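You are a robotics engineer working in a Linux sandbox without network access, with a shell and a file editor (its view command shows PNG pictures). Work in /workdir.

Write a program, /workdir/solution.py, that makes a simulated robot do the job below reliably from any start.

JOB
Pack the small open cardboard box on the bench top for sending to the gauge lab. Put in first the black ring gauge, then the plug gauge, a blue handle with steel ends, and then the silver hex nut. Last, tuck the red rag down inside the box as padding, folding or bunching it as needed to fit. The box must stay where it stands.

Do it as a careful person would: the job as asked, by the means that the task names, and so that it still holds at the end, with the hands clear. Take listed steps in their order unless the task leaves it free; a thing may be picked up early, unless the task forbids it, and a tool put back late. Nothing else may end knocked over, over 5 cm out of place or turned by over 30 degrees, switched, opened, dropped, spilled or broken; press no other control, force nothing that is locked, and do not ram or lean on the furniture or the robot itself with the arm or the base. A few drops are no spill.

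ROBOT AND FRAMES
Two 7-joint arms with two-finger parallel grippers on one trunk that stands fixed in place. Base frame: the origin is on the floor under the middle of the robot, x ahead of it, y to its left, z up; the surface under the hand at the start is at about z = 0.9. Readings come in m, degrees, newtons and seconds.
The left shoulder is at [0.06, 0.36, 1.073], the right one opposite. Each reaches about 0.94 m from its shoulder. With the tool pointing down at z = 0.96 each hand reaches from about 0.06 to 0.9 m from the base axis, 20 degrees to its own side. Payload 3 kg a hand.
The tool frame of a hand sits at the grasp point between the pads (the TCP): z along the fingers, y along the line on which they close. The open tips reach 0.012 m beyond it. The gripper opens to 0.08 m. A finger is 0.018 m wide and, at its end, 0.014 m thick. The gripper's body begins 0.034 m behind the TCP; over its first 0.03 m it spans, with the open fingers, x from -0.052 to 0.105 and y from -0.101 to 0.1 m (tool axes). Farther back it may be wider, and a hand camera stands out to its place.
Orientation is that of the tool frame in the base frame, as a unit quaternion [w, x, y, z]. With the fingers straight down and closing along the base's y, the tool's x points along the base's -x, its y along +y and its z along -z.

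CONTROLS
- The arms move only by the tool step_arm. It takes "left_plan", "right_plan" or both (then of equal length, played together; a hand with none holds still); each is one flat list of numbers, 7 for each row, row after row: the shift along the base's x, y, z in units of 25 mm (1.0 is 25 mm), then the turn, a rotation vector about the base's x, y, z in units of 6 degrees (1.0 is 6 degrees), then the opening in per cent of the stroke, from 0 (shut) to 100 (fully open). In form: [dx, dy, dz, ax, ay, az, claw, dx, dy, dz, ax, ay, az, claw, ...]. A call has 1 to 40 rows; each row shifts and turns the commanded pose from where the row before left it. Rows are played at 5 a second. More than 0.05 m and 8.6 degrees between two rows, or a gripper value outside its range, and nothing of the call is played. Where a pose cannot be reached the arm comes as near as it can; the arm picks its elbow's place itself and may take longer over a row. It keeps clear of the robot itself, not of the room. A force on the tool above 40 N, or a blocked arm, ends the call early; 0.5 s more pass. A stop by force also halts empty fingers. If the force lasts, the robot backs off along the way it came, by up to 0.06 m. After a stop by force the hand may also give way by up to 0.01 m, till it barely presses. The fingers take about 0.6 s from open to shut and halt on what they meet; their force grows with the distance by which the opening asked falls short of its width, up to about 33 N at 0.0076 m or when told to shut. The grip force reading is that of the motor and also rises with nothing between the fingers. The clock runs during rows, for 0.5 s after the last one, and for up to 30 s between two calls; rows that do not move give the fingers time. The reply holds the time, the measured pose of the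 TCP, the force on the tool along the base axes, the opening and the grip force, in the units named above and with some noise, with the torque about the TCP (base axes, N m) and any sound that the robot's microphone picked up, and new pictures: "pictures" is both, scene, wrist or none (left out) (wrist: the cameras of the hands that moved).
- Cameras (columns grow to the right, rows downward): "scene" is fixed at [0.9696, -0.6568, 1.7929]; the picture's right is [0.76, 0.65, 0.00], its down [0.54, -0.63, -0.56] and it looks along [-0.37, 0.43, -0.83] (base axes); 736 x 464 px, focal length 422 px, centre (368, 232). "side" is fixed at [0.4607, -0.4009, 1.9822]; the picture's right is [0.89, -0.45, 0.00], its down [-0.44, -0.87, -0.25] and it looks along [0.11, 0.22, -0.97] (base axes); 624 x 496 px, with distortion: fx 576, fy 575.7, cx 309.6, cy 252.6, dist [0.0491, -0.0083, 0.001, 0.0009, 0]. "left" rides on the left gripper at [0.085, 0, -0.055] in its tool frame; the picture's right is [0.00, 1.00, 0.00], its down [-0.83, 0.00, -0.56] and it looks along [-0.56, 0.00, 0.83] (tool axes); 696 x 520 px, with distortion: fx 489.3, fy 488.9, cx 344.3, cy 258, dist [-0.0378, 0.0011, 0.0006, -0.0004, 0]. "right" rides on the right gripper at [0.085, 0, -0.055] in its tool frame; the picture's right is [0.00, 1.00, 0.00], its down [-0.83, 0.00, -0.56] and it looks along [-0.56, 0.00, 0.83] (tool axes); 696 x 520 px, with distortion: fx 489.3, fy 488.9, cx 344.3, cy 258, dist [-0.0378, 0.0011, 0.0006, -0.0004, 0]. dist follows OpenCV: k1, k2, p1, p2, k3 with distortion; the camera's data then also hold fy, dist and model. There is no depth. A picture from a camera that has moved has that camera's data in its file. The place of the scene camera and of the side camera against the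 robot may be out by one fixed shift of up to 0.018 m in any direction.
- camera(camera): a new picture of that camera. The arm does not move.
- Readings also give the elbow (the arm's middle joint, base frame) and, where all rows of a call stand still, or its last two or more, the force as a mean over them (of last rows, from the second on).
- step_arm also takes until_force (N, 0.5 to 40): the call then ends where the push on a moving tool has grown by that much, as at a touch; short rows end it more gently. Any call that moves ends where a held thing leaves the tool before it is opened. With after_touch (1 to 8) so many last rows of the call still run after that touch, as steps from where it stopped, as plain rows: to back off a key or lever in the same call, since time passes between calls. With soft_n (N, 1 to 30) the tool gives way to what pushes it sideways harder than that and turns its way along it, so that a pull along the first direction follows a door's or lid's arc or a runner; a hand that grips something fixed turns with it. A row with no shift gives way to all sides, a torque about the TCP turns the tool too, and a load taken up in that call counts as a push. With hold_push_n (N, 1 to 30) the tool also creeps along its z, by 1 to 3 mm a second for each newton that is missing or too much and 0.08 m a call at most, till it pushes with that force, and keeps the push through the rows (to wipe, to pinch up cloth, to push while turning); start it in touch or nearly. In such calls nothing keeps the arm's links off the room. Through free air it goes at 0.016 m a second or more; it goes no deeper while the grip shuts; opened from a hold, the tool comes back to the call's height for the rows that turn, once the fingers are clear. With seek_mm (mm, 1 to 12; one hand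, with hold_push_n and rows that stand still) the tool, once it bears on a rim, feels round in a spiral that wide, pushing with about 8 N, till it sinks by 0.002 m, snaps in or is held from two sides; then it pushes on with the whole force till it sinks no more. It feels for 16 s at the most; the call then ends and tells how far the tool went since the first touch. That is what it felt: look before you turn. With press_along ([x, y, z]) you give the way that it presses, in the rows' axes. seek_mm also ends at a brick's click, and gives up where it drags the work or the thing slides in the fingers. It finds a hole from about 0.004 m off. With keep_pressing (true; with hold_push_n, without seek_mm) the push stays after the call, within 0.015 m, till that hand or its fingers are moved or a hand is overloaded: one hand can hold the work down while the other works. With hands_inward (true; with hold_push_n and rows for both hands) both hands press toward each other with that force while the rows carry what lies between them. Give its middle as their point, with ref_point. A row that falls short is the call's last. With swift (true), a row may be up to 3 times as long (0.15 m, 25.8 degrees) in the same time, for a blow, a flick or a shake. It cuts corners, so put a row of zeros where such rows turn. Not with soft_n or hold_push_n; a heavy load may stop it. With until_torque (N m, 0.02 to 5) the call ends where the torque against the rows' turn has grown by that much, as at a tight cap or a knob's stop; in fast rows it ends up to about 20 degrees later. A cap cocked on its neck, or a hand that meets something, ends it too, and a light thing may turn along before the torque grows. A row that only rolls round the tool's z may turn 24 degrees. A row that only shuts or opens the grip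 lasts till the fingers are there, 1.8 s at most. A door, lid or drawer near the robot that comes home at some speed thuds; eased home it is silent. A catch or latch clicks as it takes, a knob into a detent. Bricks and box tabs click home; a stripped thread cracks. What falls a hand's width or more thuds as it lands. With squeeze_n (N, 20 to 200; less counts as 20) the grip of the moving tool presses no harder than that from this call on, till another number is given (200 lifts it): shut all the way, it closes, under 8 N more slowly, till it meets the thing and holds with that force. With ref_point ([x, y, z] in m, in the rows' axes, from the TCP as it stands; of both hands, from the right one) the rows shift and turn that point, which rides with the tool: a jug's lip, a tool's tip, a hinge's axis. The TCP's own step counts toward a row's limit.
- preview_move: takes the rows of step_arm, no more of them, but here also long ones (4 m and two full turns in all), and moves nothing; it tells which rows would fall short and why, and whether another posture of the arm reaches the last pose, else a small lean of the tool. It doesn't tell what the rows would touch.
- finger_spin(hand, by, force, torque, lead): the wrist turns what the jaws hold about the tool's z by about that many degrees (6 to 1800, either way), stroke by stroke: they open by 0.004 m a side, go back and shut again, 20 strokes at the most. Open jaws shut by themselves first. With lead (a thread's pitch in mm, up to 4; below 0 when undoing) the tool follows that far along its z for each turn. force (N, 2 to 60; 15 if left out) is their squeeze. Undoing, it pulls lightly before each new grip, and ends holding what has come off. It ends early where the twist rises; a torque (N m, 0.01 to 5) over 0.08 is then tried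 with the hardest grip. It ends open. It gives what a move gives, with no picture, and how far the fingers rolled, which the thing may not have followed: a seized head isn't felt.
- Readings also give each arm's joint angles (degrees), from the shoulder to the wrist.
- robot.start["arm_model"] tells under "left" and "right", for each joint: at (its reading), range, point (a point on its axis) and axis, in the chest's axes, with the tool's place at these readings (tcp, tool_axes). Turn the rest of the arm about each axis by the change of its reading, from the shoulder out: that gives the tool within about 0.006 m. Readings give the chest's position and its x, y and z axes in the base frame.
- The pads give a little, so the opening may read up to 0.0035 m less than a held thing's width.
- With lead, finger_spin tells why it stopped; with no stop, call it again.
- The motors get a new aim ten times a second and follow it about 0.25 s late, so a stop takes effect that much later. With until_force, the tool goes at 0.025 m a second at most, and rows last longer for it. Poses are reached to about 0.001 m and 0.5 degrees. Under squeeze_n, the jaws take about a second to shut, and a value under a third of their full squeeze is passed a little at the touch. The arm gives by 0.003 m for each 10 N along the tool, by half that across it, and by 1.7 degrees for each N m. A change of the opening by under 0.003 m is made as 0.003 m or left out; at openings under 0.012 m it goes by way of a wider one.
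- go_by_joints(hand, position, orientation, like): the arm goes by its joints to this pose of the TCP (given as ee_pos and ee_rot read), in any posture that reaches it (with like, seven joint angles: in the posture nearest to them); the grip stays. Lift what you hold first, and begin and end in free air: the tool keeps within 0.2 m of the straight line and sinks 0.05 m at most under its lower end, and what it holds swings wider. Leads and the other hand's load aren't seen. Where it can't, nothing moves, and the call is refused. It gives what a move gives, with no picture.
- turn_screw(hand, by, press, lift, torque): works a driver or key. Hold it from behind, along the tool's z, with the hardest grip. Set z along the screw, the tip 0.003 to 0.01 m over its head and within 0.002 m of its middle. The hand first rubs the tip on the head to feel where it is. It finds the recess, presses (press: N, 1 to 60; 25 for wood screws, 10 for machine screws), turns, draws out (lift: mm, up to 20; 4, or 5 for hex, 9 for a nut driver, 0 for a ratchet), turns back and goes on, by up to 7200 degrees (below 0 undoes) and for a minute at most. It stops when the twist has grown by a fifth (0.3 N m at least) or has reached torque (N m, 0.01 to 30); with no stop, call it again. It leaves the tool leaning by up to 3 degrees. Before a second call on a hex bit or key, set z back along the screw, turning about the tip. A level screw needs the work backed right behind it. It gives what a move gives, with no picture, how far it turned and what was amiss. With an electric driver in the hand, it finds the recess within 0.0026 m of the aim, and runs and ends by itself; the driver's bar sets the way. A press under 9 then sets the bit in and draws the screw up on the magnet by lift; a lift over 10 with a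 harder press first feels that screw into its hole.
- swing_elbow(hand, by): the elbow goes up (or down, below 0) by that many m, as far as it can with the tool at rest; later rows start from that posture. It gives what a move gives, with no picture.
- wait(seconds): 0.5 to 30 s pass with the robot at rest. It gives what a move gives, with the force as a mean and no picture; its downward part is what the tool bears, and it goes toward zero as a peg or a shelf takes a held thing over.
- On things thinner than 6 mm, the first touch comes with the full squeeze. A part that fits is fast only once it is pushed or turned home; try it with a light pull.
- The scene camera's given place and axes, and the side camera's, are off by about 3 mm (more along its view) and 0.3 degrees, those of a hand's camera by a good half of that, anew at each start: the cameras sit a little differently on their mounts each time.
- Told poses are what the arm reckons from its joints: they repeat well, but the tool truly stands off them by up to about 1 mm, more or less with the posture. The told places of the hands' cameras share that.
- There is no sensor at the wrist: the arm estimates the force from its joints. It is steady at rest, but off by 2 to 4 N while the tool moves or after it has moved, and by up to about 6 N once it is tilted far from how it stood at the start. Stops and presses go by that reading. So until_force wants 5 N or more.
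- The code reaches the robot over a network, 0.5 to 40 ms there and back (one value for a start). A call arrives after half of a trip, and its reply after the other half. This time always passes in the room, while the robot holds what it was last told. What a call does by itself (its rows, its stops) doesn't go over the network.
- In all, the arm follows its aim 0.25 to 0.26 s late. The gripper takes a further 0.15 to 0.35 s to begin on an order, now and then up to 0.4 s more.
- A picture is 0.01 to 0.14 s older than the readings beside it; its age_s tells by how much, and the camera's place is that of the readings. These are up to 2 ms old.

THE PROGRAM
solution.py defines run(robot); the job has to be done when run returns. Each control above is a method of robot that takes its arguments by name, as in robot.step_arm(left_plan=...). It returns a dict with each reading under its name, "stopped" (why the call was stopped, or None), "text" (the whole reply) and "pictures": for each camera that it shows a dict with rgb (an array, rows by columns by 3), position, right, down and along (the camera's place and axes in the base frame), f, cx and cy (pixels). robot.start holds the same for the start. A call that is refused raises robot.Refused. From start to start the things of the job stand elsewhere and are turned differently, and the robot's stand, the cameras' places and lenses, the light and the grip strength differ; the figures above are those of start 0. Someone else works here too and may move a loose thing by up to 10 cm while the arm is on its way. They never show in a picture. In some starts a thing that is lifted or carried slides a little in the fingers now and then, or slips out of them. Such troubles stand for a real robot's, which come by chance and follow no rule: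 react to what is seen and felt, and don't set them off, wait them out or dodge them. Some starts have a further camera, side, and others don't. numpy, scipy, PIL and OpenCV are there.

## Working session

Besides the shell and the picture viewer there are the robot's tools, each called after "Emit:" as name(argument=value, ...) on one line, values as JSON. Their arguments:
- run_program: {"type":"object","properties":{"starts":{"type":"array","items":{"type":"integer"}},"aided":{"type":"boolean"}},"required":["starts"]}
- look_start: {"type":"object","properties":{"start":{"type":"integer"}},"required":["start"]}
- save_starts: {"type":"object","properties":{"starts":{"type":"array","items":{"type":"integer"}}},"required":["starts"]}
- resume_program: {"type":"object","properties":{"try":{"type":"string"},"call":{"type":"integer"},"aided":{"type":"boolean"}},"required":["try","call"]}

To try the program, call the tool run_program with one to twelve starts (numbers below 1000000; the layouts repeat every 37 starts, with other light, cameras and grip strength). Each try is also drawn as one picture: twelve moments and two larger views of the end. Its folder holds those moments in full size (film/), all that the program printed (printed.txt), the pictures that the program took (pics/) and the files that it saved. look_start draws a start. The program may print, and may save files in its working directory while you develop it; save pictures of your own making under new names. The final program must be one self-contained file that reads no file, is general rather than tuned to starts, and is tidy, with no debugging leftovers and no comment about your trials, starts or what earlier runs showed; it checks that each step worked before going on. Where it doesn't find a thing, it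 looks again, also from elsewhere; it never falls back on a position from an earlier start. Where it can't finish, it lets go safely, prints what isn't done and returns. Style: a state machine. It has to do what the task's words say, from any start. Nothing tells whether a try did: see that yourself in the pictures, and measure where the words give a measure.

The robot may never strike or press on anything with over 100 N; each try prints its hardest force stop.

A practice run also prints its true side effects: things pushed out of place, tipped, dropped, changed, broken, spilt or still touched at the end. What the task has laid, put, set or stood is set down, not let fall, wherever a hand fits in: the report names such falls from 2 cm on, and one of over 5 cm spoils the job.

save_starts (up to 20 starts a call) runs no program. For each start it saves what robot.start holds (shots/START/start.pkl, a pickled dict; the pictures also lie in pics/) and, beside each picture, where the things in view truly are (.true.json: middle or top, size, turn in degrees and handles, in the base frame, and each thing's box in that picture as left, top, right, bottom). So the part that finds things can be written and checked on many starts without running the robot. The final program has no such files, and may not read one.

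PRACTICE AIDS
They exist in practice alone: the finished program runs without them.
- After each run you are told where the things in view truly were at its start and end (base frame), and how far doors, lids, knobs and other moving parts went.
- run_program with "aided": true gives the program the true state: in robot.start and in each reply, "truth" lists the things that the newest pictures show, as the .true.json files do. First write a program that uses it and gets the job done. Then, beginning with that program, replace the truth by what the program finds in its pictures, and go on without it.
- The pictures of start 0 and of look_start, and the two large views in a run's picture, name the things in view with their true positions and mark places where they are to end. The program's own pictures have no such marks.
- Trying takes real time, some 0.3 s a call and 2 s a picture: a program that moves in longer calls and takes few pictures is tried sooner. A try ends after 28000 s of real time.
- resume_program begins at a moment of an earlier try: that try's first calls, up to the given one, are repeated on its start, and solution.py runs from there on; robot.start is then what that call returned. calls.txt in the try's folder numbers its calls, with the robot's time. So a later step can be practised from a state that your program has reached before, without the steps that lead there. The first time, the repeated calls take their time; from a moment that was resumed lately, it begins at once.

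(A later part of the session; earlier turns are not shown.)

View /workdir/view/a.png

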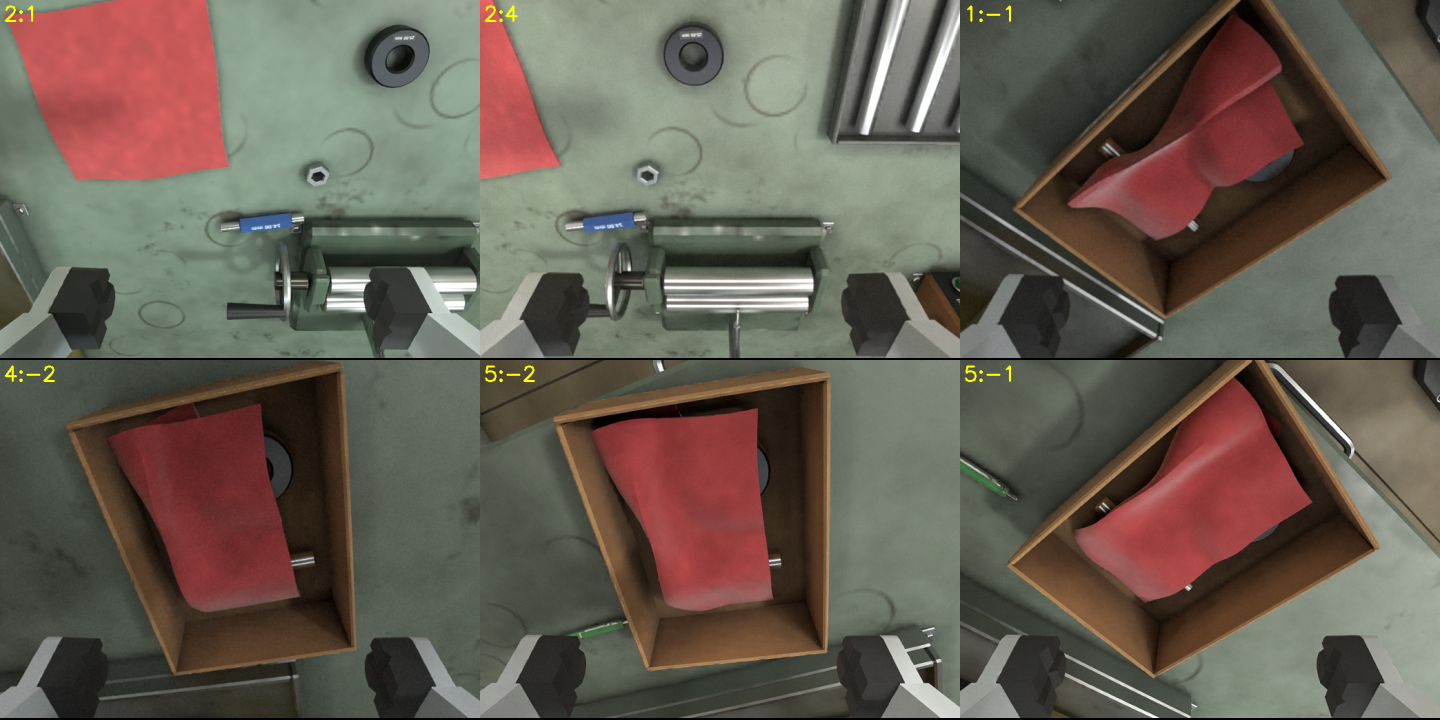

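```bash
cd /workdir/dev; wc -l p*.py wrap.py; cat p1_head.py p2_hand.py
```

```text
   92 p1_head.py
  171 p2_hand.py
  304 p3_see.py
  186 p4_plan.py
   79 p5_arm.py
  318 p6_job.py
   60 wrap.py
 1210 total
"""Pack the ring gauge, the plug gauge, the hex nut and the rag into the shipping box.

The hand cameras find the parts and the equipment round them by their known shapes.
Each grasp and each set-down is chosen among many hand poses for reach and clearance.
A part that the right hand cannot take from straight above is first brought nearer.
Lengths are in metres and angles in degrees, in the base frame unless said otherwise.
"""
import enum
import functools
import itertools
from dataclasses import dataclass, replace

import cv2
import numpy as np
from scipy.spatial import ConvexHull, cKDTree
from scipy.spatial.transform import Rotation

BENCH = 0.9
UP = np.array([0.0, 0.0, 1.0])
STROKE = 0.08

RING, PLUG, NUT, RAG, BOX = "ring gauge", "plug gauge", "hex nut", "rag", "box"
TESTER, TRAY, PAN = "run-out tester", "parts tray", "crack tester"
PARTS = (RING, PLUG, NUT)

BOX_HALF = np.array([0.11, 0.08])
BOX_WALL = 0.004
BOX_FLOOR = BENCH + BOX_WALL
BOX_RIM = BENCH + 0.07
RAG_SIDE = 0.2
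HEIGHT = {RING: 0.02, PLUG: 0.019, NUT: 0.015, RAG: 0.002}
WIDTH = {RING: 0.059, PLUG: 0.022, NUT: 0.031}
HANDLE_HALF = 0.036
PLUG_HALF = 0.062


# ---------------------------------------------------------------- geometry

def turn(yaw):
    """The rotation by yaw about the vertical."""
    return Rotation.from_euler("z", yaw, degrees=True).as_matrix()


def wrap(angle, period=360.0):
    return (angle + period / 2) % period - period / 2


def polygon(radius, sides):
    angle = np.linspace(0, 2 * np.pi, sides + 1)
    return radius * np.column_stack([np.cos(angle), np.sin(angle)])


def rectangle(half_x, half_y):
    return np.array([(1, 1), (-1, 1), (-1, -1), (1, -1), (1, 1)]) * [half_x, half_y]


def at_height(points, z):
    points = np.asarray(points, float)
    return np.concatenate([points, np.full(points.shape[:-1] + (1,), z)], axis=-1)


def corners(*choices):
    """Every combination of the choices, one to a row."""
    return np.stack(np.meshgrid(*choices, indexing="ij"), -1).reshape(-1, len(choices)).astype(float)


@dataclass(frozen=True)
class Spot:
    """Where a thing stands: the middle of its foot and its turn about the vertical."""
    x: float
    y: float
    yaw: float = 0.0
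    z: float = BENCH

    @property
    def xy(self):
        return np.array([self.x, self.y])

    @property
    def foot(self):
        return np.array([self.x, self.y, self.z])

    def to_base(self, points):
        return np.asarray(points) @ turn(self.yaw).T + self.foot

    def to_own(self, points):
        return (np.asarray(points) - self.foot) @ turn(self.yaw)

    def distance(self, other):
        return float(np.linalg.norm(self.xy - other.xy))


# ---------------------------------------------------------------- the hand and the arm
# A pose is an array (x, y, z, yaw, roll, pitch). With all angles zero the fingers point
# down and close along the base's y; a negative pitch raises the hand's camera.

FINGERS_DOWN = np.diag([-1.0, 1.0, -1.0])
SHOULDER = {"left": np.array([0.06, 0.36, 1.073]), "right": np.array([0.06, -0.36, 1.073])}
MID_TWIST = {"left": -45.0, "right": 45.0}
MAX_TWIST = 146.0
MAX_STRETCH = 0.715
CAMERA = np.array([0.085, 0.0, -0.055])
SIGHT = np.array([-0.5, 0.0, 0.866])


class Solid:
    """A convex body; distances are taken to its face planes, so they err on the safe side."""

    def __init__(self, *vertices):
        points = np.vstack(vertices)
        hull = ConvexHull(points)
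        self.vertices = points[hull.vertices]
        self.planes = np.unique(hull.equations.round(5), axis=0)

    def distance(self, points):
        return (self.planes[:, :3] @ points.T + self.planes[:, 3:]).max(0).min(initial=1.0)


def slab(half_x, half_y, z):
    return corners((-half_x, half_x), (-half_y, half_y), [z])


BODY = [
    Solid(slab(0.019, 0.101, -0.034), slab(0.032, 0.101, -0.085), slab(0.032, 0.101, -0.107)),
    Solid(corners((-0.052, -0.02), (-0.016, 0.016), (-0.045, -0.078))),
    Solid([(x, y, z) for y in (-0.013, 0.013) for x, z in
           ((0.096, -0.048), (0.11, -0.067), (0.092, -0.08), (0.074, -0.06), (0.03, -0.085), (0.03, -0.095))]),
    Solid(at_height(polygon(0.047, 8), -0.107), at_height(polygon(0.047, 8), -0.16),
          corners((0.065,), (-0.065,), (-0.11, -0.15))),
]


@functools.lru_cache(maxsize=None)
def finger_solids(opening):
    solids = []
    for side in (-1, 1):
        def section(half_x, inner, outer, z):
            return corners((-half_x, half_x), side * (opening / 2 + np.array([inner, outer])), [z])
        solids.append(Solid(section(0.009, 0, 0.014, 0.012), section(0.009, 0, 0.015, -0.005)))
        solids.append(Solid(section(0.009, 0, 0.015, -0.005), section(0.011, 0.004, 0.026, -0.022),
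                            section(0.011, 0.004, 0.026, -0.034)))
    return solids


def frames(poses):
    """The tool axes of poses, as the columns of rotation matrices."""
    return Rotation.from_euler("ZXY", poses[..., 3:] * [1, 1, -1], degrees=True).as_matrix() @ FINGERS_DOWN


def depth_below(solids, poses):
    """How far the solids reach below the TCP."""
    return -(frames(poses)[..., 2, :] @ np.vstack([solid.vertices for solid in solids]).T).min(-1)


def backed_off(pose, distance):
    return pose - np.append(distance * frames(pose)[:, 2], np.zeros(3))


def shifted(pose, shift):
    return pose + np.append(shift, np.zeros(3))


def bearing(side, points):
    return np.degrees(np.arctan2(points[..., 1] - SHOULDER[side][1], points[..., 0] - SHOULDER[side][0]))


def unwound(side, poses):
    """The poses with each yaw on the turn that the last joint can take."""
    poses = np.array(poses, float)
    middle = bearing(side, poses) + MID_TWIST[side]
    poses[..., 3] = middle + wrap(poses[..., 3] - middle)
    return poses


def wrist_of(side, poses):
    """The wrist's centre, its bending axis and the last joint's angle."""
    x, y, z = np.moveaxis(frames(poses), -1, 0)
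    flange = poses[..., :3] - 0.207 * z
    hinge = np.cross(z, SHOULDER[side] - flange)
    hinge /= np.linalg.norm(hinge, axis=-1, keepdims=True)
    inward = np.cross(hinge, z)
    return flange + 0.088 * inward, hinge, np.degrees(np.arctan2((inward * y).sum(-1), (inward * x).sum(-1)))


def strain(side, poses):
    """What it costs the arm to take poses: near zero if easy, infinite if out of reach."""
    wrist, _, twist = wrist_of(side, poses)
    stretch = np.linalg.norm(wrist - SHOULDER[side], axis=-1)
    twist = np.abs(wrap(twist - MID_TWIST[side]))
    cost = 1000 * np.maximum(stretch - 0.7, 0) + 0.02 * twist + 0.3 * np.maximum(twist - 125, 0)
    return np.where((stretch < MAX_STRETCH) & (twist < MAX_TWIST), cost, np.inf)


# ---------------------------------------------------------------- what stands on the bench

def spaced(low, high, step):
    return np.linspace(low, high, int((high - low) / step) + 2)


def block(xs, ys, zs, step=0.006):
    """Points on the sides and the top of an upright block."""
    points = corners(*(spaced(*span, step) for span in (xs, ys, zs)))
    return points[np.isin(points[:, 0], xs) | np.isin(points[:, 1], ys) | (points[:, 2] == zs[1])]


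def drum(radius, zs, step=0.005):
    """Points on an upright cylinder."""
    circles = [(radius, z) for z in spaced(*zs, step)] + [(r, z) for r in spaced(0, radius, step)[:-1] for z in zs]
    return np.vstack([at_height(polygon(r, int(7 * r / step) + 1), z) for r, z in circles])


def walls(half_x, half_y, height, step=0.005):
    """Points on the walls of an open box."""
    points = block((-half_x, half_x), (-half_y, half_y), (0.0, height), step)
    return points[(np.abs(points[:, 0]) == half_x) | (np.abs(points[:, 1]) == half_y)]


# The run-out tester's own origin lies under its front roller. It is bolted to the bench,
# as is the crack tester to its right, so it also tells where that and the bench's edge are.
BENCH_EDGE = -0.41
SHAPES = {
    RING: drum(WIDTH[RING] / 2, (0.0, HEIGHT[RING])),
    NUT: drum(0.0155, (0.0, HEIGHT[NUT])),
    PLUG: np.vstack([drum(0.011, (-HANDLE_HALF, HANDLE_HALF)), drum(0.007, (-PLUG_HALF, PLUG_HALF))])[:, ::-1]
    * [1, 1, HEIGHT[PLUG] / WIDTH[PLUG]] + UP * HEIGHT[PLUG] / 2,
    BOX: np.vstack([walls(*BOX_HALF, 0.07), walls(*BOX_HALF - BOX_WALL, 0.07)]),
    TRAY: block((-0.1, 0.1), (-0.125, 0.125), (0.0, 0.026), 0.008),
    TESTER: np.vstack([
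        block((-0.05, 0.1), (-0.12, 0.12), (0.0, 0.02)),
        block((-0.04, 0.1), (-0.11, 0.11), (0.02, 0.03), 0.008),
        block((-0.04, -0.024), (-0.136, 0.136), (0.0, 0.01)),
        block((-0.03, 0.07), (-0.118, -0.098), (0.02, 0.09)),
        block((-0.03, 0.07), (0.098, 0.118), (0.02, 0.09)),
        block((-0.018, 0.06), (-0.098, 0.098), (0.052, 0.088), 0.008),
        block((0.07, 0.15), (-0.035, 0.035), (0.03, 0.24), 0.015),
        drum(0.051, (-0.16, -0.15))[:, [0, 2, 1]] + 0.07 * UP,
        drum(0.009, (-0.165, -0.118))[:, [0, 2, 1]] + 0.07 * UP,
        drum(0.009, (-0.222, -0.16))[:, [0, 2, 1]] + 0.115 * UP,
        block((-0.08, 0.01), (-1.03, -0.515), (0.0, 0.047), 0.012),
        block((0.01, 0.06), (-1.03, -0.515), (0.0, 0.13), 0.015),
        block((-0.03, 0.02), (-0.97, -0.93), (0.047, 0.24), 0.015)]),
}


class Obstacles:
    """The things at their spots, as one cloud of points."""

    def __init__(self, spots):
        clouds = [spot.to_base(SHAPES[name]) for name, spot in spots.items() if name in SHAPES]
        self.points = np.vstack(clouds + [np.zeros((1, 3))])
        self.tree = cKDTree(self.points)

    def gap(self, side, pose, solids):
        """The least distance from the hand's solids, the wrist and the forearm; rough beyond 0.025."""
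        own = frames(pose).T @ (self.points - pose[:3]).T
        near = own[:, (np.abs(own[0]) < 0.135) & (np.abs(own[1]) < 0.126) & (np.abs(own[2]) < 0.185)].T
        wrist, hinge, _ = wrist_of(side, pose)
        balls = np.array([wrist + along * (SHOULDER[side] - wrist) + across * hinge
                          for along in (0.0, 0.1, 0.2, 0.3) for across in (-0.06, 0.0, 0.06)])
        arm = min(self.tree.query(balls, distance_upper_bound=0.1)[0].min(), wrist[2] - BENCH) - 0.062
        return min(arm, *(solid.distance(near) for solid in solids))
```

```bash
cd /workdir/dev; cat p3_see.py
```

```text
# ---------------------------------------------------------------- seeing

class View:
    """A hand camera's picture, in colours relative to the bench top, the hand masked out."""

    def __init__(self, picture, solids, bench_colour=None, shift=0.0):
        self.camera = picture
        self.origin = np.asarray(picture["position"], float) + shift
        self.axes = np.array([picture["right"], picture["down"], picture["along"]], float)
        rgb = picture["rgb"].astype(np.float32) + 10
        free = np.ones(rgb.shape[:2], np.uint8)
        for vertices in solids:
            cv2.fillConvexPoly(free, cv2.convexHull(self.project(vertices).astype(np.int32)), 0)
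        self.free = cv2.erode(free, np.ones((15, 15), np.uint8))
        self.bench_colour = self.commonest_green(rgb) if bench_colour is None else bench_colour
        self.tones = np.log(rgb / self.bench_colour)

    def commonest_green(self, rgb):
        pixels = rgb[self.free > 0][::11]
        green = np.log(pixels[:, 1] ** 2 / pixels[:, 0] / pixels[:, 2])
        return np.median(pixels[(green > 0.08) & (np.abs(np.log(pixels[:, 0] / pixels[:, 2])) < 0.35)], axis=0)

    def project(self, points):
        x, y, z = np.moveaxis((np.asarray(points) - self.origin) @ self.axes.T, -1, 0)
        z = np.maximum(z, 1e-3)
        x, y = np.clip(x / z, -1.5, 1.5), np.clip(y / z, -1.5, 1.5)
        k1, k2, p1, p2 = self.camera.get("dist", np.zeros(4))[:4]
        r2 = x * x + y * y
        scale = 1 + k1 * r2 + k2 * r2 * r2
        u = x * scale + 2 * p1 * x * y + p2 * (r2 + 2 * x * x)
        v = y * scale + p1 * (r2 + 2 * y * y) + 2 * p2 * x * y
        f = self.camera["f"]
        return np.stack([f * u + self.camera["cx"], self.camera.get("fy", f) * v + self.camera["cy"]], -1)

    def sample(self, points, blur=0.0):
        """The tones at a 2-D array of points, and whether each point is in the picture."""
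        u, v = np.moveaxis(self.project(points).astype(np.float32), -1, 0)
        tones = cv2.GaussianBlur(self.tones, (0, 0), blur) if blur > 0.5 else self.tones
        return (cv2.remap(tones, u, v, cv2.INTER_LINEAR, borderMode=cv2.BORDER_REPLICATE),
                cv2.remap(self.free, u, v, cv2.INTER_NEAREST) > 0)

    def from_above(self, grid, z):
        """The picture laid on the level z, as seen from straight above."""
        distance = np.linalg.norm([*grid.centre, z] - self.origin)
        return self.sample(at_height(grid.points, z), 0.4 * grid.cell * self.camera["f"] / distance)


class Grid:
    """Square cells round a centre; rows run along x and columns along y."""

    def __init__(self, centre, half, cell):
        self.centre, self.cell = np.asarray(centre, float), cell
        steps = np.arange(-round(half / cell), round(half / cell) + 1) * cell
        self.points = self.centre + np.stack(np.meshgrid(steps, steps, indexing="ij"), -1)

    def within(self, half):
        return np.abs(self.points - self.centre).max(-1) <= half


def redness(tones):
    return tones[..., 0] - tones[..., 1]


def blueness(tones):
    return tones[..., 2] - tones[..., 1]


def is_red(tones):
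    return (redness(tones) > 0.5) & (redness(tones) + 3.0 * blueness(tones) > 0.55)


def is_blue(tones):
    return (blueness(tones) > 0.3) & (blueness(tones) - redness(tones) > 0.45)


def is_card(tones):
    return (redness(tones) > 0.25) & (blueness(tones) < -0.08) & ~is_red(tones)


def is_dark(tones):
    return tones[..., 1] < -0.3


def is_grey(tones):
    return (blueness(tones) > 0.04) & (np.abs(redness(tones) - 0.08) < 0.2)


def is_steel(tones):
    return is_grey(tones) & (tones[..., 1] > -0.6)


def is_black(tones):
    """Black steel, which a highlight can make as bright as the bench."""
    return is_grey(tones) & (tones[..., 1] < 0.3)


def is_green(tones):
    return redness(tones) + blueness(tones) < 0.1


def is_box_inside(tones):
    return is_card(tones) | is_red(tones)


def is_bench(tones):
    return (np.hypot(redness(tones), blueness(tones)) < 0.09) & (np.abs(tones[..., 1]) < 0.7)


@dataclass(frozen=True)
class Template:
    """A thing's edges, as (height, polyline), and its faces, as (height, contours, colour test)."""
    edges: list
    faces: list
    period: float = 0.0


TEMPLATES = {
    RING: Template(
        edges=[(0.019, polygon(0.029, 48)), (0.02, polygon(0.0135, 24)), (0.001, polygon(0.029, 48))],
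        faces=[(0.02, [polygon(0.027, 24), polygon(0.016, 24)], is_black),
               (0.002, [polygon(0.027, 24), polygon(0.017, 24)], lambda tones: is_dark(tones) | is_black(tones))]),
    NUT: Template(
        edges=[(0.015, polygon(0.0148, 6)), (0.015, polygon(0.009, 6))],
        faces=[(0.015, [polygon(0.0135, 6), polygon(0.0105, 6)], is_steel)], period=60),
    BOX: Template(
        edges=[(0.07, rectangle(*BOX_HALF - 0.0005)), (0.07, rectangle(*BOX_HALF - 0.0045))],
        faces=[(0.07, [rectangle(*BOX_HALF), rectangle(*BOX_HALF - 0.015)], is_box_inside)], period=180),
    TRAY: Template(
        edges=[(0.024, rectangle(0.094, 0.119)), (0.024, rectangle(0.089, 0.114))],
        faces=[(0.024, [rectangle(0.09, 0.115), rectangle(0.07, 0.095)], is_grey),
               (0.012, [rectangle(0.135, 0.16), rectangle(0.11, 0.135)], is_green)], period=180),
    TESTER: Template(
        edges=[(0.02, [(-0.05, -0.11), (-0.05, 0.11)]), (0.03, [(-0.04, -0.11), (-0.04, 0.11)]),
               (0.057, [(-0.012, -0.095), (-0.012, 0.095)]),
               (0.003, [(-0.04, -0.12), (-0.04, -0.135), (-0.024, -0.135)]),
               (0.003, [(-0.04, 0.12), (-0.04, 0.135), (-0.024, 0.135)]),
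               (0.078, [(-0.015, -0.095), (0.05, -0.095)]), (0.078, [(-0.015, 0.095), (0.05, 0.095)])],
        faces=[(0.078, [rectangle(0.03, 0.085) + [0.02, 0.0]], is_grey),
               (0.03, [rectangle(0.018, 0.09) + [-0.018, 0.0]], is_green),
               (0.01, [rectangle(0.005, 0.1) + [-0.05, 0.0]], lambda tones: is_dark(tones) & is_green(tones))]),
}

# Edges on the camera's side of an open finger, as (y, z) in the tool frame.
FINGER_EDGES = [((0.0492, -0.0045), (0.0492, 0.009)), ((0.041, 0.0098), (0.048, 0.0098)),
                ((0.047, -0.0063), (0.0405, -0.0128))]


def mount_error(picture, position, rotation):
    """How far a hand camera sits from its told place, in tool axes, from its view of the open fingers."""
    view = View(picture, [], bench_colour=np.ones(3, np.float32))
    edges = np.array([[(0.009, side * y, z) for y, z in edge] for edge in FINGER_EDGES for side in (-1, 1)])
    along = edges[:, 1] - edges[:, 0]
    points = edges[:, None, 0] + np.linspace(0, 1, 8)[None, :, None] * along[:, None]
    across = np.cross(along, [1, 0, 0])
    across *= 0.0003 / np.linalg.norm(across, axis=1, keepdims=True)
    error = np.zeros(3)
    for step, count in ((0.0006, 12), (0.00015, 5)):
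        steps = np.arange(-count, count + 1) * step
        trials = error + corners(steps, steps, steps)
        sides = []
        for offset in (across, -across):
            moved = (points + offset[:, None]).reshape(1, -1, 3) - trials[:, None]
            sides.append(view.sample(moved @ rotation.T + position, 1.2)[0][..., 1])
        contrast = np.abs((sides[0] - sides[1]).reshape(len(trials), len(edges), -1).mean(2))
        error = trials[np.sqrt(contrast).sum(1).argmax()]
    return error


def edge_field(tones, seen, cell):
    """Edge direction, doubled, as two channels; near unit length on clear edges of any contrast."""
    tones = cv2.GaussianBlur(tones, (0, 0), 0.8)
    layers = np.dstack([tones[..., 1], 1.5 * redness(tones), 1.5 * blueness(tones)])
    gx, gy = np.gradient(layers, axis=(0, 1))
    energy = (gx * gx + gy * gy).sum(-1)
    faint = min(0.03, 25 * cell) ** 2
    norm = np.maximum(energy, 1.5 * cv2.GaussianBlur(energy, (0, 0), max(1.5, 0.0015 / cell))) + faint
    return np.dstack([(gx * gx - gy * gy).sum(-1), (2 * gx * gy).sum(-1)]) * (seen / norm)[..., None]


def edge_kernel(line, yaw, cell, radius):
    """The edge field that a polyline should leave, and the polyline's length."""
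    line = np.asarray(line) @ turn(yaw)[:2, :2].T
    kernel = np.zeros((2 * radius + 1, 2 * radius + 1, 2), np.float32)
    for a, b in zip(line, line[1:]):
        length = np.linalg.norm(b - a)
        count = int(2 * length / cell) + 1
        cells = np.rint((a + np.outer((np.arange(count) + 0.5) / count, b - a)) / cell).astype(int) + radius
        doubled = 2 * np.arctan2(*(b - a)[::-1]) + np.pi
        np.add.at(kernel, tuple(cells.T), np.array([np.cos(doubled), np.sin(doubled)]) * length / count)
    return kernel, np.linalg.norm(np.diff(line, axis=0), axis=1).sum()


def face_kernel(contours, yaw, cell, radius):
    kernel = np.zeros((2 * radius + 1, 2 * radius + 1), np.uint8)
    cells = [np.rint(16 * ((c @ turn(yaw)[:2, :2].T)[:, ::-1] / cell + radius)).astype(np.int32) for c in contours]
    cv2.fillPoly(kernel, cells, 1, shift=4)
    return kernel.astype(np.float32) / kernel.sum()


def correlate(image, kernel):
    return cv2.filter2D(image.astype(np.float32), -1, kernel, borderType=cv2.BORDER_CONSTANT)


def match(view, template, near, reach, cell, yaws, count=1):
    """The best fits of a template within reach of a spot, as (score, spot)."""
    lines = [line for _, line in template.edges] + [c for _, contours, _ in template.faces for c in contours]
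    radius = int(max(np.linalg.norm(line, axis=1).max() for line in lines) / cell) + 2
    grid = Grid(near.xy, reach + (radius + 2) * cell, cell)
    levels = {z: view.from_above(grid, near.z + z) for z in {f[0] for f in template.edges + template.faces}}
    fields = {z: edge_field(*levels[z], cell) for z in {z for z, _ in template.edges}}
    votes = [(test(levels[z][0]) - 0.5) * levels[z][1] for z, _, test in template.faces]
    best = np.zeros(grid.points.shape[:2])
    best_yaw = np.zeros_like(best)
    for yaw in yaws:
        kernels = [(z, *edge_kernel(line, yaw, cell, radius)) for z, line in template.edges]
        score = np.zeros_like(best)
        for level, field in fields.items():
            kernel = sum(k for z, k, _ in kernels if z == level)
            score += correlate(field[..., 0], kernel[..., 0]) + correlate(field[..., 1], kernel[..., 1])
        score *= grid.within(reach) / sum(length for _, _, length in kernels)
        for vote, (_, contours, _) in zip(votes, template.faces):
            share = 0.5 + correlate(vote, face_kernel(contours, yaw, cell, radius))
            score *= np.clip((share - 0.3) / 0.5, 0, 1)
        best_yaw[score > best] = yaw
        best = np.maximum(best, score)
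    fits = []
    for _ in range(count):
        peak = np.unravel_index(best.argmax(), best.shape)
        fits.append((best[peak], Spot(*grid.points[peak], best_yaw[peak], near.z)))
        best[np.linalg.norm(grid.points - grid.points[peak], axis=-1) < radius * cell / 2] = 0
    return fits


def find_template(view, name, near, reach):
    """Fits of a thing's template, coarse then fine, as (score, spot)."""
    template = TEMPLATES[name]
    cell, fine_cell, step = (0.001, 0.0005, 10) if name in PARTS else (0.003, 0.0008, 4)
    yaws = np.arange(0, max(template.period, 1), step)
    fine_yaws = np.linspace(-0.6, 0.6, 7) * step if template.period else np.zeros(1)
    fits = []
    for score, spot in match(view, template, near, reach, cell, yaws, count=3):
        if score > 0.12:
            fits += match(view, template, spot, 2.5 * cell, fine_cell, spot.yaw + fine_yaws)
    return fits


def blobs(mask, grid, close):
    """The cell centres of each patch of a mask, gaps up to close being bridged."""
    size = int(close / grid.cell) | 1
    mask = cv2.morphologyEx(mask.astype(np.uint8), cv2.MORPH_OPEN, np.ones((3, 3), np.uint8))
    mask = cv2.morphologyEx(mask, cv2.MORPH_CLOSE, np.ones((size, size), np.uint8))
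    count, labels = cv2.connectedComponents(mask)
    return [grid.points[labels == i] for i in range(1, count)]


def bounding_rectangle(points, z):
    """The least rectangle round points, as a spot turned to its longer side, its length and its width."""
    middle, sides, yaw = cv2.minAreaRect(points.astype(np.float32) * 1000)
    return Spot(*np.divide(middle, 1000), yaw + 90 * (sides[1] > sides[0]), z), max(sides) / 1000, min(sides) / 1000


def find_plug(view, near, reach):
    """Blue patches of the handle's size, as (score, spot)."""
    grid = Grid(near.xy, reach + PLUG_HALF, 0.001)
    low, high = near.z + 0.003, near.z + HEIGHT[PLUG] - 0.003
    tones, seen = view.from_above(grid, high)
    fits = []
    for points in blobs(is_blue(tones) & seen, grid, 0.009):
        if len(points) < 500:
            continue
        # What the outline covers on a high and on a low level alike is free of perspective.
        eye, outline = view.origin, cv2.convexHull(points.astype(np.float32))
        lower = eye[:2] + (outline - eye[:2]) * (eye[2] - low) / (eye[2] - high)
        area, shared = cv2.intersectConvexConvex(outline * 1000, lower.astype(np.float32) * 1000)
        if area > 0:
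            spot, length, width = bounding_rectangle(shared / 1000, near.z)
            if 0.012 < width < 0.034:
                fits.append((1 - abs(length - 2 * HANDLE_HALF) / 0.025, spot))
    return fits


def find_rag(view, near, reach):
    """Red patches, as (share of the spread rag's area, spot)."""
    grid = Grid(near.xy, reach + RAG_SIDE / 2, 0.003)
    tones, seen = view.from_above(grid, near.z)
    return [(len(points) * (grid.cell / RAG_SIDE) ** 2,
             Spot(*points.mean(0), bounding_rectangle(points, near.z)[0].yaw, near.z))
            for points in blobs(is_red(tones) & seen, grid, 0.012)]


LEAST_SCORE = {RING: 0.3, PLUG: 0.5, NUT: 0.36, RAG: 0.1, BOX: 0.42, TRAY: 0.31, TESTER: 0.33}


def find(view, name, near, reach):
    """The good fits of a thing within about reach of a spot, as (score, spot)."""
    if name == PLUG:
        fits = find_plug(view, near, reach)
    elif name == RAG:
        fits = find_rag(view, near, reach)
    else:
        fits = find_template(view, name, near, reach)
    return [(score, spot) for score, spot in fits if score > LEAST_SCORE[name]]
```

```bash
cd /workdir/dev; cat p4_plan.py p5_arm.py
```

```text
# ---------------------------------------------------------------- planning

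TRAVEL_GAP = 0.02
GOOD_GAP = 0.01
LEAST_GAP = 0.002
HOVER = 0.09
NEAR = 0.035
TIP_HEIGHT = 0.003
RELEASE = 0.012
SLOTS = {RING: (0.045, 0.025), PLUG: (0.045, 0.0), NUT: (0.04, -0.037)}


class Trouble(Exception):
    """A step could not be planned or did not work."""


@dataclass(frozen=True)
class Plan:
    side: str
    pose: np.ndarray
    opening: float
    cost: float
    gap: float
    skew: float = 0.0


@dataclass(frozen=True)
class Style:
    """The ways to take a thing: its symmetry, how askew the jaws may close, and the other choices."""
    period: float
    skew: float
    openings: tuple
    rolls: tuple = (0,)
    shifts: tuple = (0.0,)


STYLES = {
    RING: Style(5, 0, (0.08, 0.07), shifts=(0.0, -0.004, 0.004)),
    PLUG: Style(180, 55, (0.046, 0.034, 0.06, 0.08), (0, -7, 7), (0.0, -0.012, 0.012, -0.024, 0.024)),
    NUT: Style(60, 15, (0.054, 0.042), (0, -7, 7)),
    RAG: Style(90, 15, (0.08,)),
}


def cheapest(costs, gaps_at):
    """The index, full cost and gap of the best candidate; tight gaps cost extra.

    gaps_at(index) yields a candidate's gaps, and is asked no further than needed.
    """
    best = (None, np.inf, 0.0)
    for index in np.argsort(costs):
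        if costs[index] >= best[1]:
            break
        gap = GOOD_GAP
        for found in gaps_at(index):
            gap = min(gap, found)
            cost = costs[index] + 1e6 * (GOOD_GAP - gap) ** 2
            if gap < LEAST_GAP or cost >= best[1]:
                break
        else:
            best = (index, cost, gap)
    return best


def plan_grasp(side, name, spot, obstacles, liked=None):
    """The best grasp of a thing by one hand, which comes in along its fingers; None if there is none."""
    style = STYLES[name]
    turns = [t for t in range(0, 360, 5) if abs(wrap(t, style.period)) <= style.skew]
    turns, roll, pitch, shift, opening = corners(turns, style.rolls, range(-55, 36, 5),
                                                 style.shifts, style.openings).T
    skew = np.abs(wrap(turns, style.period))
    poses = np.column_stack([np.tile(spot.foot + UP * HEIGHT[name] / 2, (len(turns), 1)),
                             spot.yaw + turns, roll, pitch])
    along = np.radians(spot.yaw + (0 if name == PLUG else turns))
    poses[:, 0] += shift * np.cos(along)
    poses[:, 1] += shift * np.sin(along)
    rise = np.zeros(len(poses))
    for value in style.openings:
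        rise[opening == value] = depth_below(finger_solids(value), poses[opening == value])
    rise += TIP_HEIGHT - HEIGHT[name] / 2
    closing = frames(poses)[:, :, 1]
    poses[:, :3] += rise[:, None] * (UP - closing * closing[:, 2:]) / (1 - closing[:, 2:] ** 2)
    poses = unwound(side, poses)
    shallow = (opening / 2 + 0.014) * np.abs(closing[:, 2])
    costs = (strain(side, poses) + np.abs(pitch) + 0.5 * np.maximum(pitch, 0) + 1e6 * shallow ** 2
             + skew + 600 * np.abs(shift) + 50 * opening)
    if liked is not None:
        costs += np.minimum(0.6 * np.abs(poses[:, 3:] - liked[3:]).sum(1), 12)
    costs[poses[:, 2] - depth_below(BODY, poses) < BENCH + 0.006] = np.inf
    if name == PLUG:
        costs[opening * np.cos(np.radians(skew)) < WIDTH[PLUG] + 0.012 * np.sin(np.radians(skew))] = np.inf

    def gaps_at(index):
        solids = BODY + finger_solids(opening[index])
        for distance in np.linspace(0, HOVER, 7):
            yield obstacles.gap(side, backed_off(poses[index], distance), solids)
        hover = backed_off(poses[index], HOVER)
        yield obstacles.gap(side, hover, solids) - GOOD_GAP if np.isfinite(strain(side, hover)) else 0.0

    index, cost, gap = cheapest(costs, gaps_at)
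    return None if index is None else Plan(side, poses[index], opening[index], cost, gap, skew[index])


def plan_set_down(side, poses, costs, floor, width, load, obstacles, top):
    """The best of the poses, each lowered till the load meets the floor, to be reached from the height top."""
    opening = round(width + RELEASE, 3)
    poses = unwound(side, poses)
    poses[:, 2] += floor + depth_below(finger_solids(round(width, 3)) + [load], poses)
    solids = BODY + finger_solids(opening) + [load]

    def gaps_at(index):
        for z in spaced(poses[index, 2], top, 0.015):
            yield obstacles.gap(side, np.r_[poses[index, :2], z, poses[index, 3:]], solids)

    index, cost, gap = cheapest(costs + strain(side, poses), gaps_at)
    return None if index is None else Plan(side, poses[index], opening, cost, gap)


def plan_stow(name, box, grasp, width, load, obstacles):
    """A set-down in the box by the right hand.

    The hand's body is nearly as long as the box, so it is rolled till one end clears the rim.
    """
    along, across, half_turn, roll, lean, fall = corners(
        np.arange(-0.06, 0.061, 0.005), np.arange(-0.045, 0.046, 0.0075), (-90, 90),
        (10, 12.5, 15, 17.5), (0, -5, 5), (0.0, 0.006, 0.012)).T
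    points = box.to_base(np.column_stack([along, across, fall - box.z]))
    poses = np.column_stack([points, box.yaw + half_turn, -roll * np.sign(along * half_turn), grasp.pose[5] + lean])
    aside = np.column_stack([np.abs(along), across]) - SLOTS[name]
    costs = 500 * np.linalg.norm(aside, axis=1) + 0.5 * roll + np.abs(lean) + 2000 * fall
    return plan_set_down("right", poses, costs, BOX_FLOOR, width, load, obstacles, BOX_RIM + 0.05)


def plan_relay(spots, grasp, width, load, obstacles):
    """A set-down, with the grasp's tilt, on free bench top that the right hand reaches from straight above."""
    points = corners(np.arange(0.07, 0.3, 0.02) + spots[TESTER].x + BENCH_EDGE, np.arange(-0.3, 0.3, 0.02), [0.0])
    yaw = bearing(grasp.side, points) + grasp.pose[3] - bearing(grasp.side, grasp.pose)
    poses = np.column_stack([points, yaw, np.tile(grasp.pose[4:], (len(points), 1))])
    away = np.linalg.norm(points[:, :2] - SHOULDER["right"][:2], axis=1)
    room = obstacles.tree.query(points + (BENCH + 0.01) * UP)[0]
    on_rag = np.abs(spots[RAG].to_own(points)[:, :2]).max(1) < RAG_SIDE / 2 + 0.05
    costs = (20 * np.linalg.norm(points[:, :2] - grasp.pose[:2], axis=1) + 300 * np.maximum(away - 0.72, 0)
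             + 1000 * np.maximum(0.09 - room, 0) + 25 * on_rag)
    costs[away > 0.77] = np.inf
    return plan_set_down(grasp.side, poses, costs, BENCH, width, load, obstacles, BENCH + 0.06)


def viewpoints(side, target, distance):
    """Poses in reach that put the target in the middle of the hand's picture, one for each way round."""
    found = []
    for yaw in (0, 60, 180, -60, 120):
        yaw = bearing(side, target) + yaw * np.sign(MID_TWIST[side])
        poses = np.array([[*target, yaw, 0, pitch] for pitch in (-20, -5, -35, 10)])
        poses[:, :3] -= frames(poses) @ (CAMERA + distance * SIGHT)
        found += list(unwound(side, poses[strain(side, poses) < 8])[:1])
    return found


def line(start, end, step=0.02):
    """Poses from after start up to end, one for each row."""
    count = max(np.linalg.norm(end[:3] - start[:3]) / step, np.abs(end[3:] - start[3:]).sum() / 7, 1)
    return np.linspace(start, end, int(np.ceil(count)) + 1)[1:]


def plan_route(side, start, goal, solids, obstacles):
    """Poses through free air from start to goal, rising only as far as the things on the way ask."""
    def gap(pose):
        return min(obstacles.gap(side, pose, solids), pose[2] - depth_below(solids, pose) - BENCH)

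    def free_height(pose):
        lifts = (lift for lift in np.arange(0, 0.3, 0.01) if gap(shifted(pose, lift * UP)) >= TRAVEL_GAP)
        return pose[2] + next(lifts, 0.3)

    least = min(0.7 * TRAVEL_GAP, gap(start) - 0.001, gap(goal) - 0.001)
    for retreat in (0.0, 0.06, 0.15):
        first, last = (shifted(pose, turn(bearing(side, pose)) @ [-retreat, 0, 0]) for pose in (start, goal))
        level = np.vstack([first, line(first, last)])
        steps = np.arange(len(level))
        slopes = 0.02 * np.maximum(np.abs(steps - steps[:, None]) - 1, 0)
        level[:, 2] = (np.array([free_height(pose) for pose in level]) - slopes).max(1)
        path = np.vstack([line(start, level[0]), level[1:], line(level[-1], goal)])
        if np.isfinite(strain(side, path[2:])).all() and all(gap(pose) > least for pose in path):
            return path
    raise Trouble(f"there is no free way for the {side} hand")


# ---------------------------------------------------------------- driving an arm

TOUCH = 7.0


class Arm:
    """One arm with its gripper, its camera and what it holds."""

    def __init__(self, robot, side):
        self.robot, self.side = robot, side
        self.reading = robot.start
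        self.opening = STROKE
        self.load = None
        self.mount_errors = []
        self.bench_colour = None

    @property
    def pose(self):
        w, x, y, z = self.reading[f"{self.side}_ee_rot"]
        frame = Rotation.from_quat([x, y, z, w]).as_matrix() @ FINGERS_DOWN
        angles = Rotation.from_matrix(frame).as_euler("ZXY", degrees=True) * [1, 1, -1]
        return unwound(self.side, [*self.reading[f"{self.side}_ee_pos"], *angles])

    @property
    def width(self):
        return self.reading[f"{self.side}_grip_width"]

    @property
    def solids(self):
        fingers = finger_solids(round(max(self.width, self.opening), 3))
        return BODY + fingers + ([self.load] if self.load else [])

    def step(self, motion, **options):
        """Plays rows of motion at the present opening; tells whether they ran without a stop."""
        rows = np.column_stack([motion, np.full(len(motion), min(100 * self.opening / STROKE, 100))])
        try:
            self.reading = self.robot.step_arm(**{f"{self.side}_plan": rows.ravel().tolist()}, **options)
        except self.robot.Refused as refusal:
            raise Trouble(f"a move was refused ({refusal})") from refusal
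        return not self.reading["stopped"]

    def follow(self, path, **options):
        """Runs through poses; tells whether it got to the last one without a stop."""
        for first in range(0, len(path), 40):
            poses = np.vstack([self.pose, path[first:first + 40]])
            turns = Rotation.from_matrix(frames(poses))
            motion = np.column_stack([np.diff(poses[:, :3], axis=0) / 0.025,
                                      (turns[1:] * turns[:-1].inv()).as_rotvec(degrees=True) / 6])
            if not self.step(motion, **options):
                return False
        return np.linalg.norm(self.pose[:3] - path[-1][:3]) < 0.008

    def travel(self, goal, obstacles):
        if not self.follow(plan_route(self.side, self.pose, goal, self.solids, obstacles)):
            raise Trouble(f"the {self.side} hand was stopped on its way")

    def creep(self, goal):
        """Goes slowly in a straight line and stops at a touch; tells whether it got there."""
        return self.follow(line(self.pose, goal, 0.005), until_force=TOUCH)

    def grip(self, opening):
        """Drives the fingers to an opening and gives the width at which they come to rest."""
        self.opening = opening
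        self.step(np.zeros((3, 6)))
        return self.width

    def look(self):
        """A new view from the hand's camera."""
        picture = self.robot.camera(camera=self.side)["pictures"][self.side]
        position, frame = self.pose[:3], frames(self.pose)
        if self.width > STROKE - 0.0005 and len(self.mount_errors) < 3:
            self.mount_errors.append(mount_error(picture, position, frame))
        shift = frame @ np.median(self.mount_errors or [np.zeros(3)], axis=0)
        hidden = [solid.vertices @ frame.T + position for solid in self.solids[len(BODY):]]
        view = View(picture, hidden, self.bench_colour, shift)
        self.bench_colour = view.bench_colour
        return view
```

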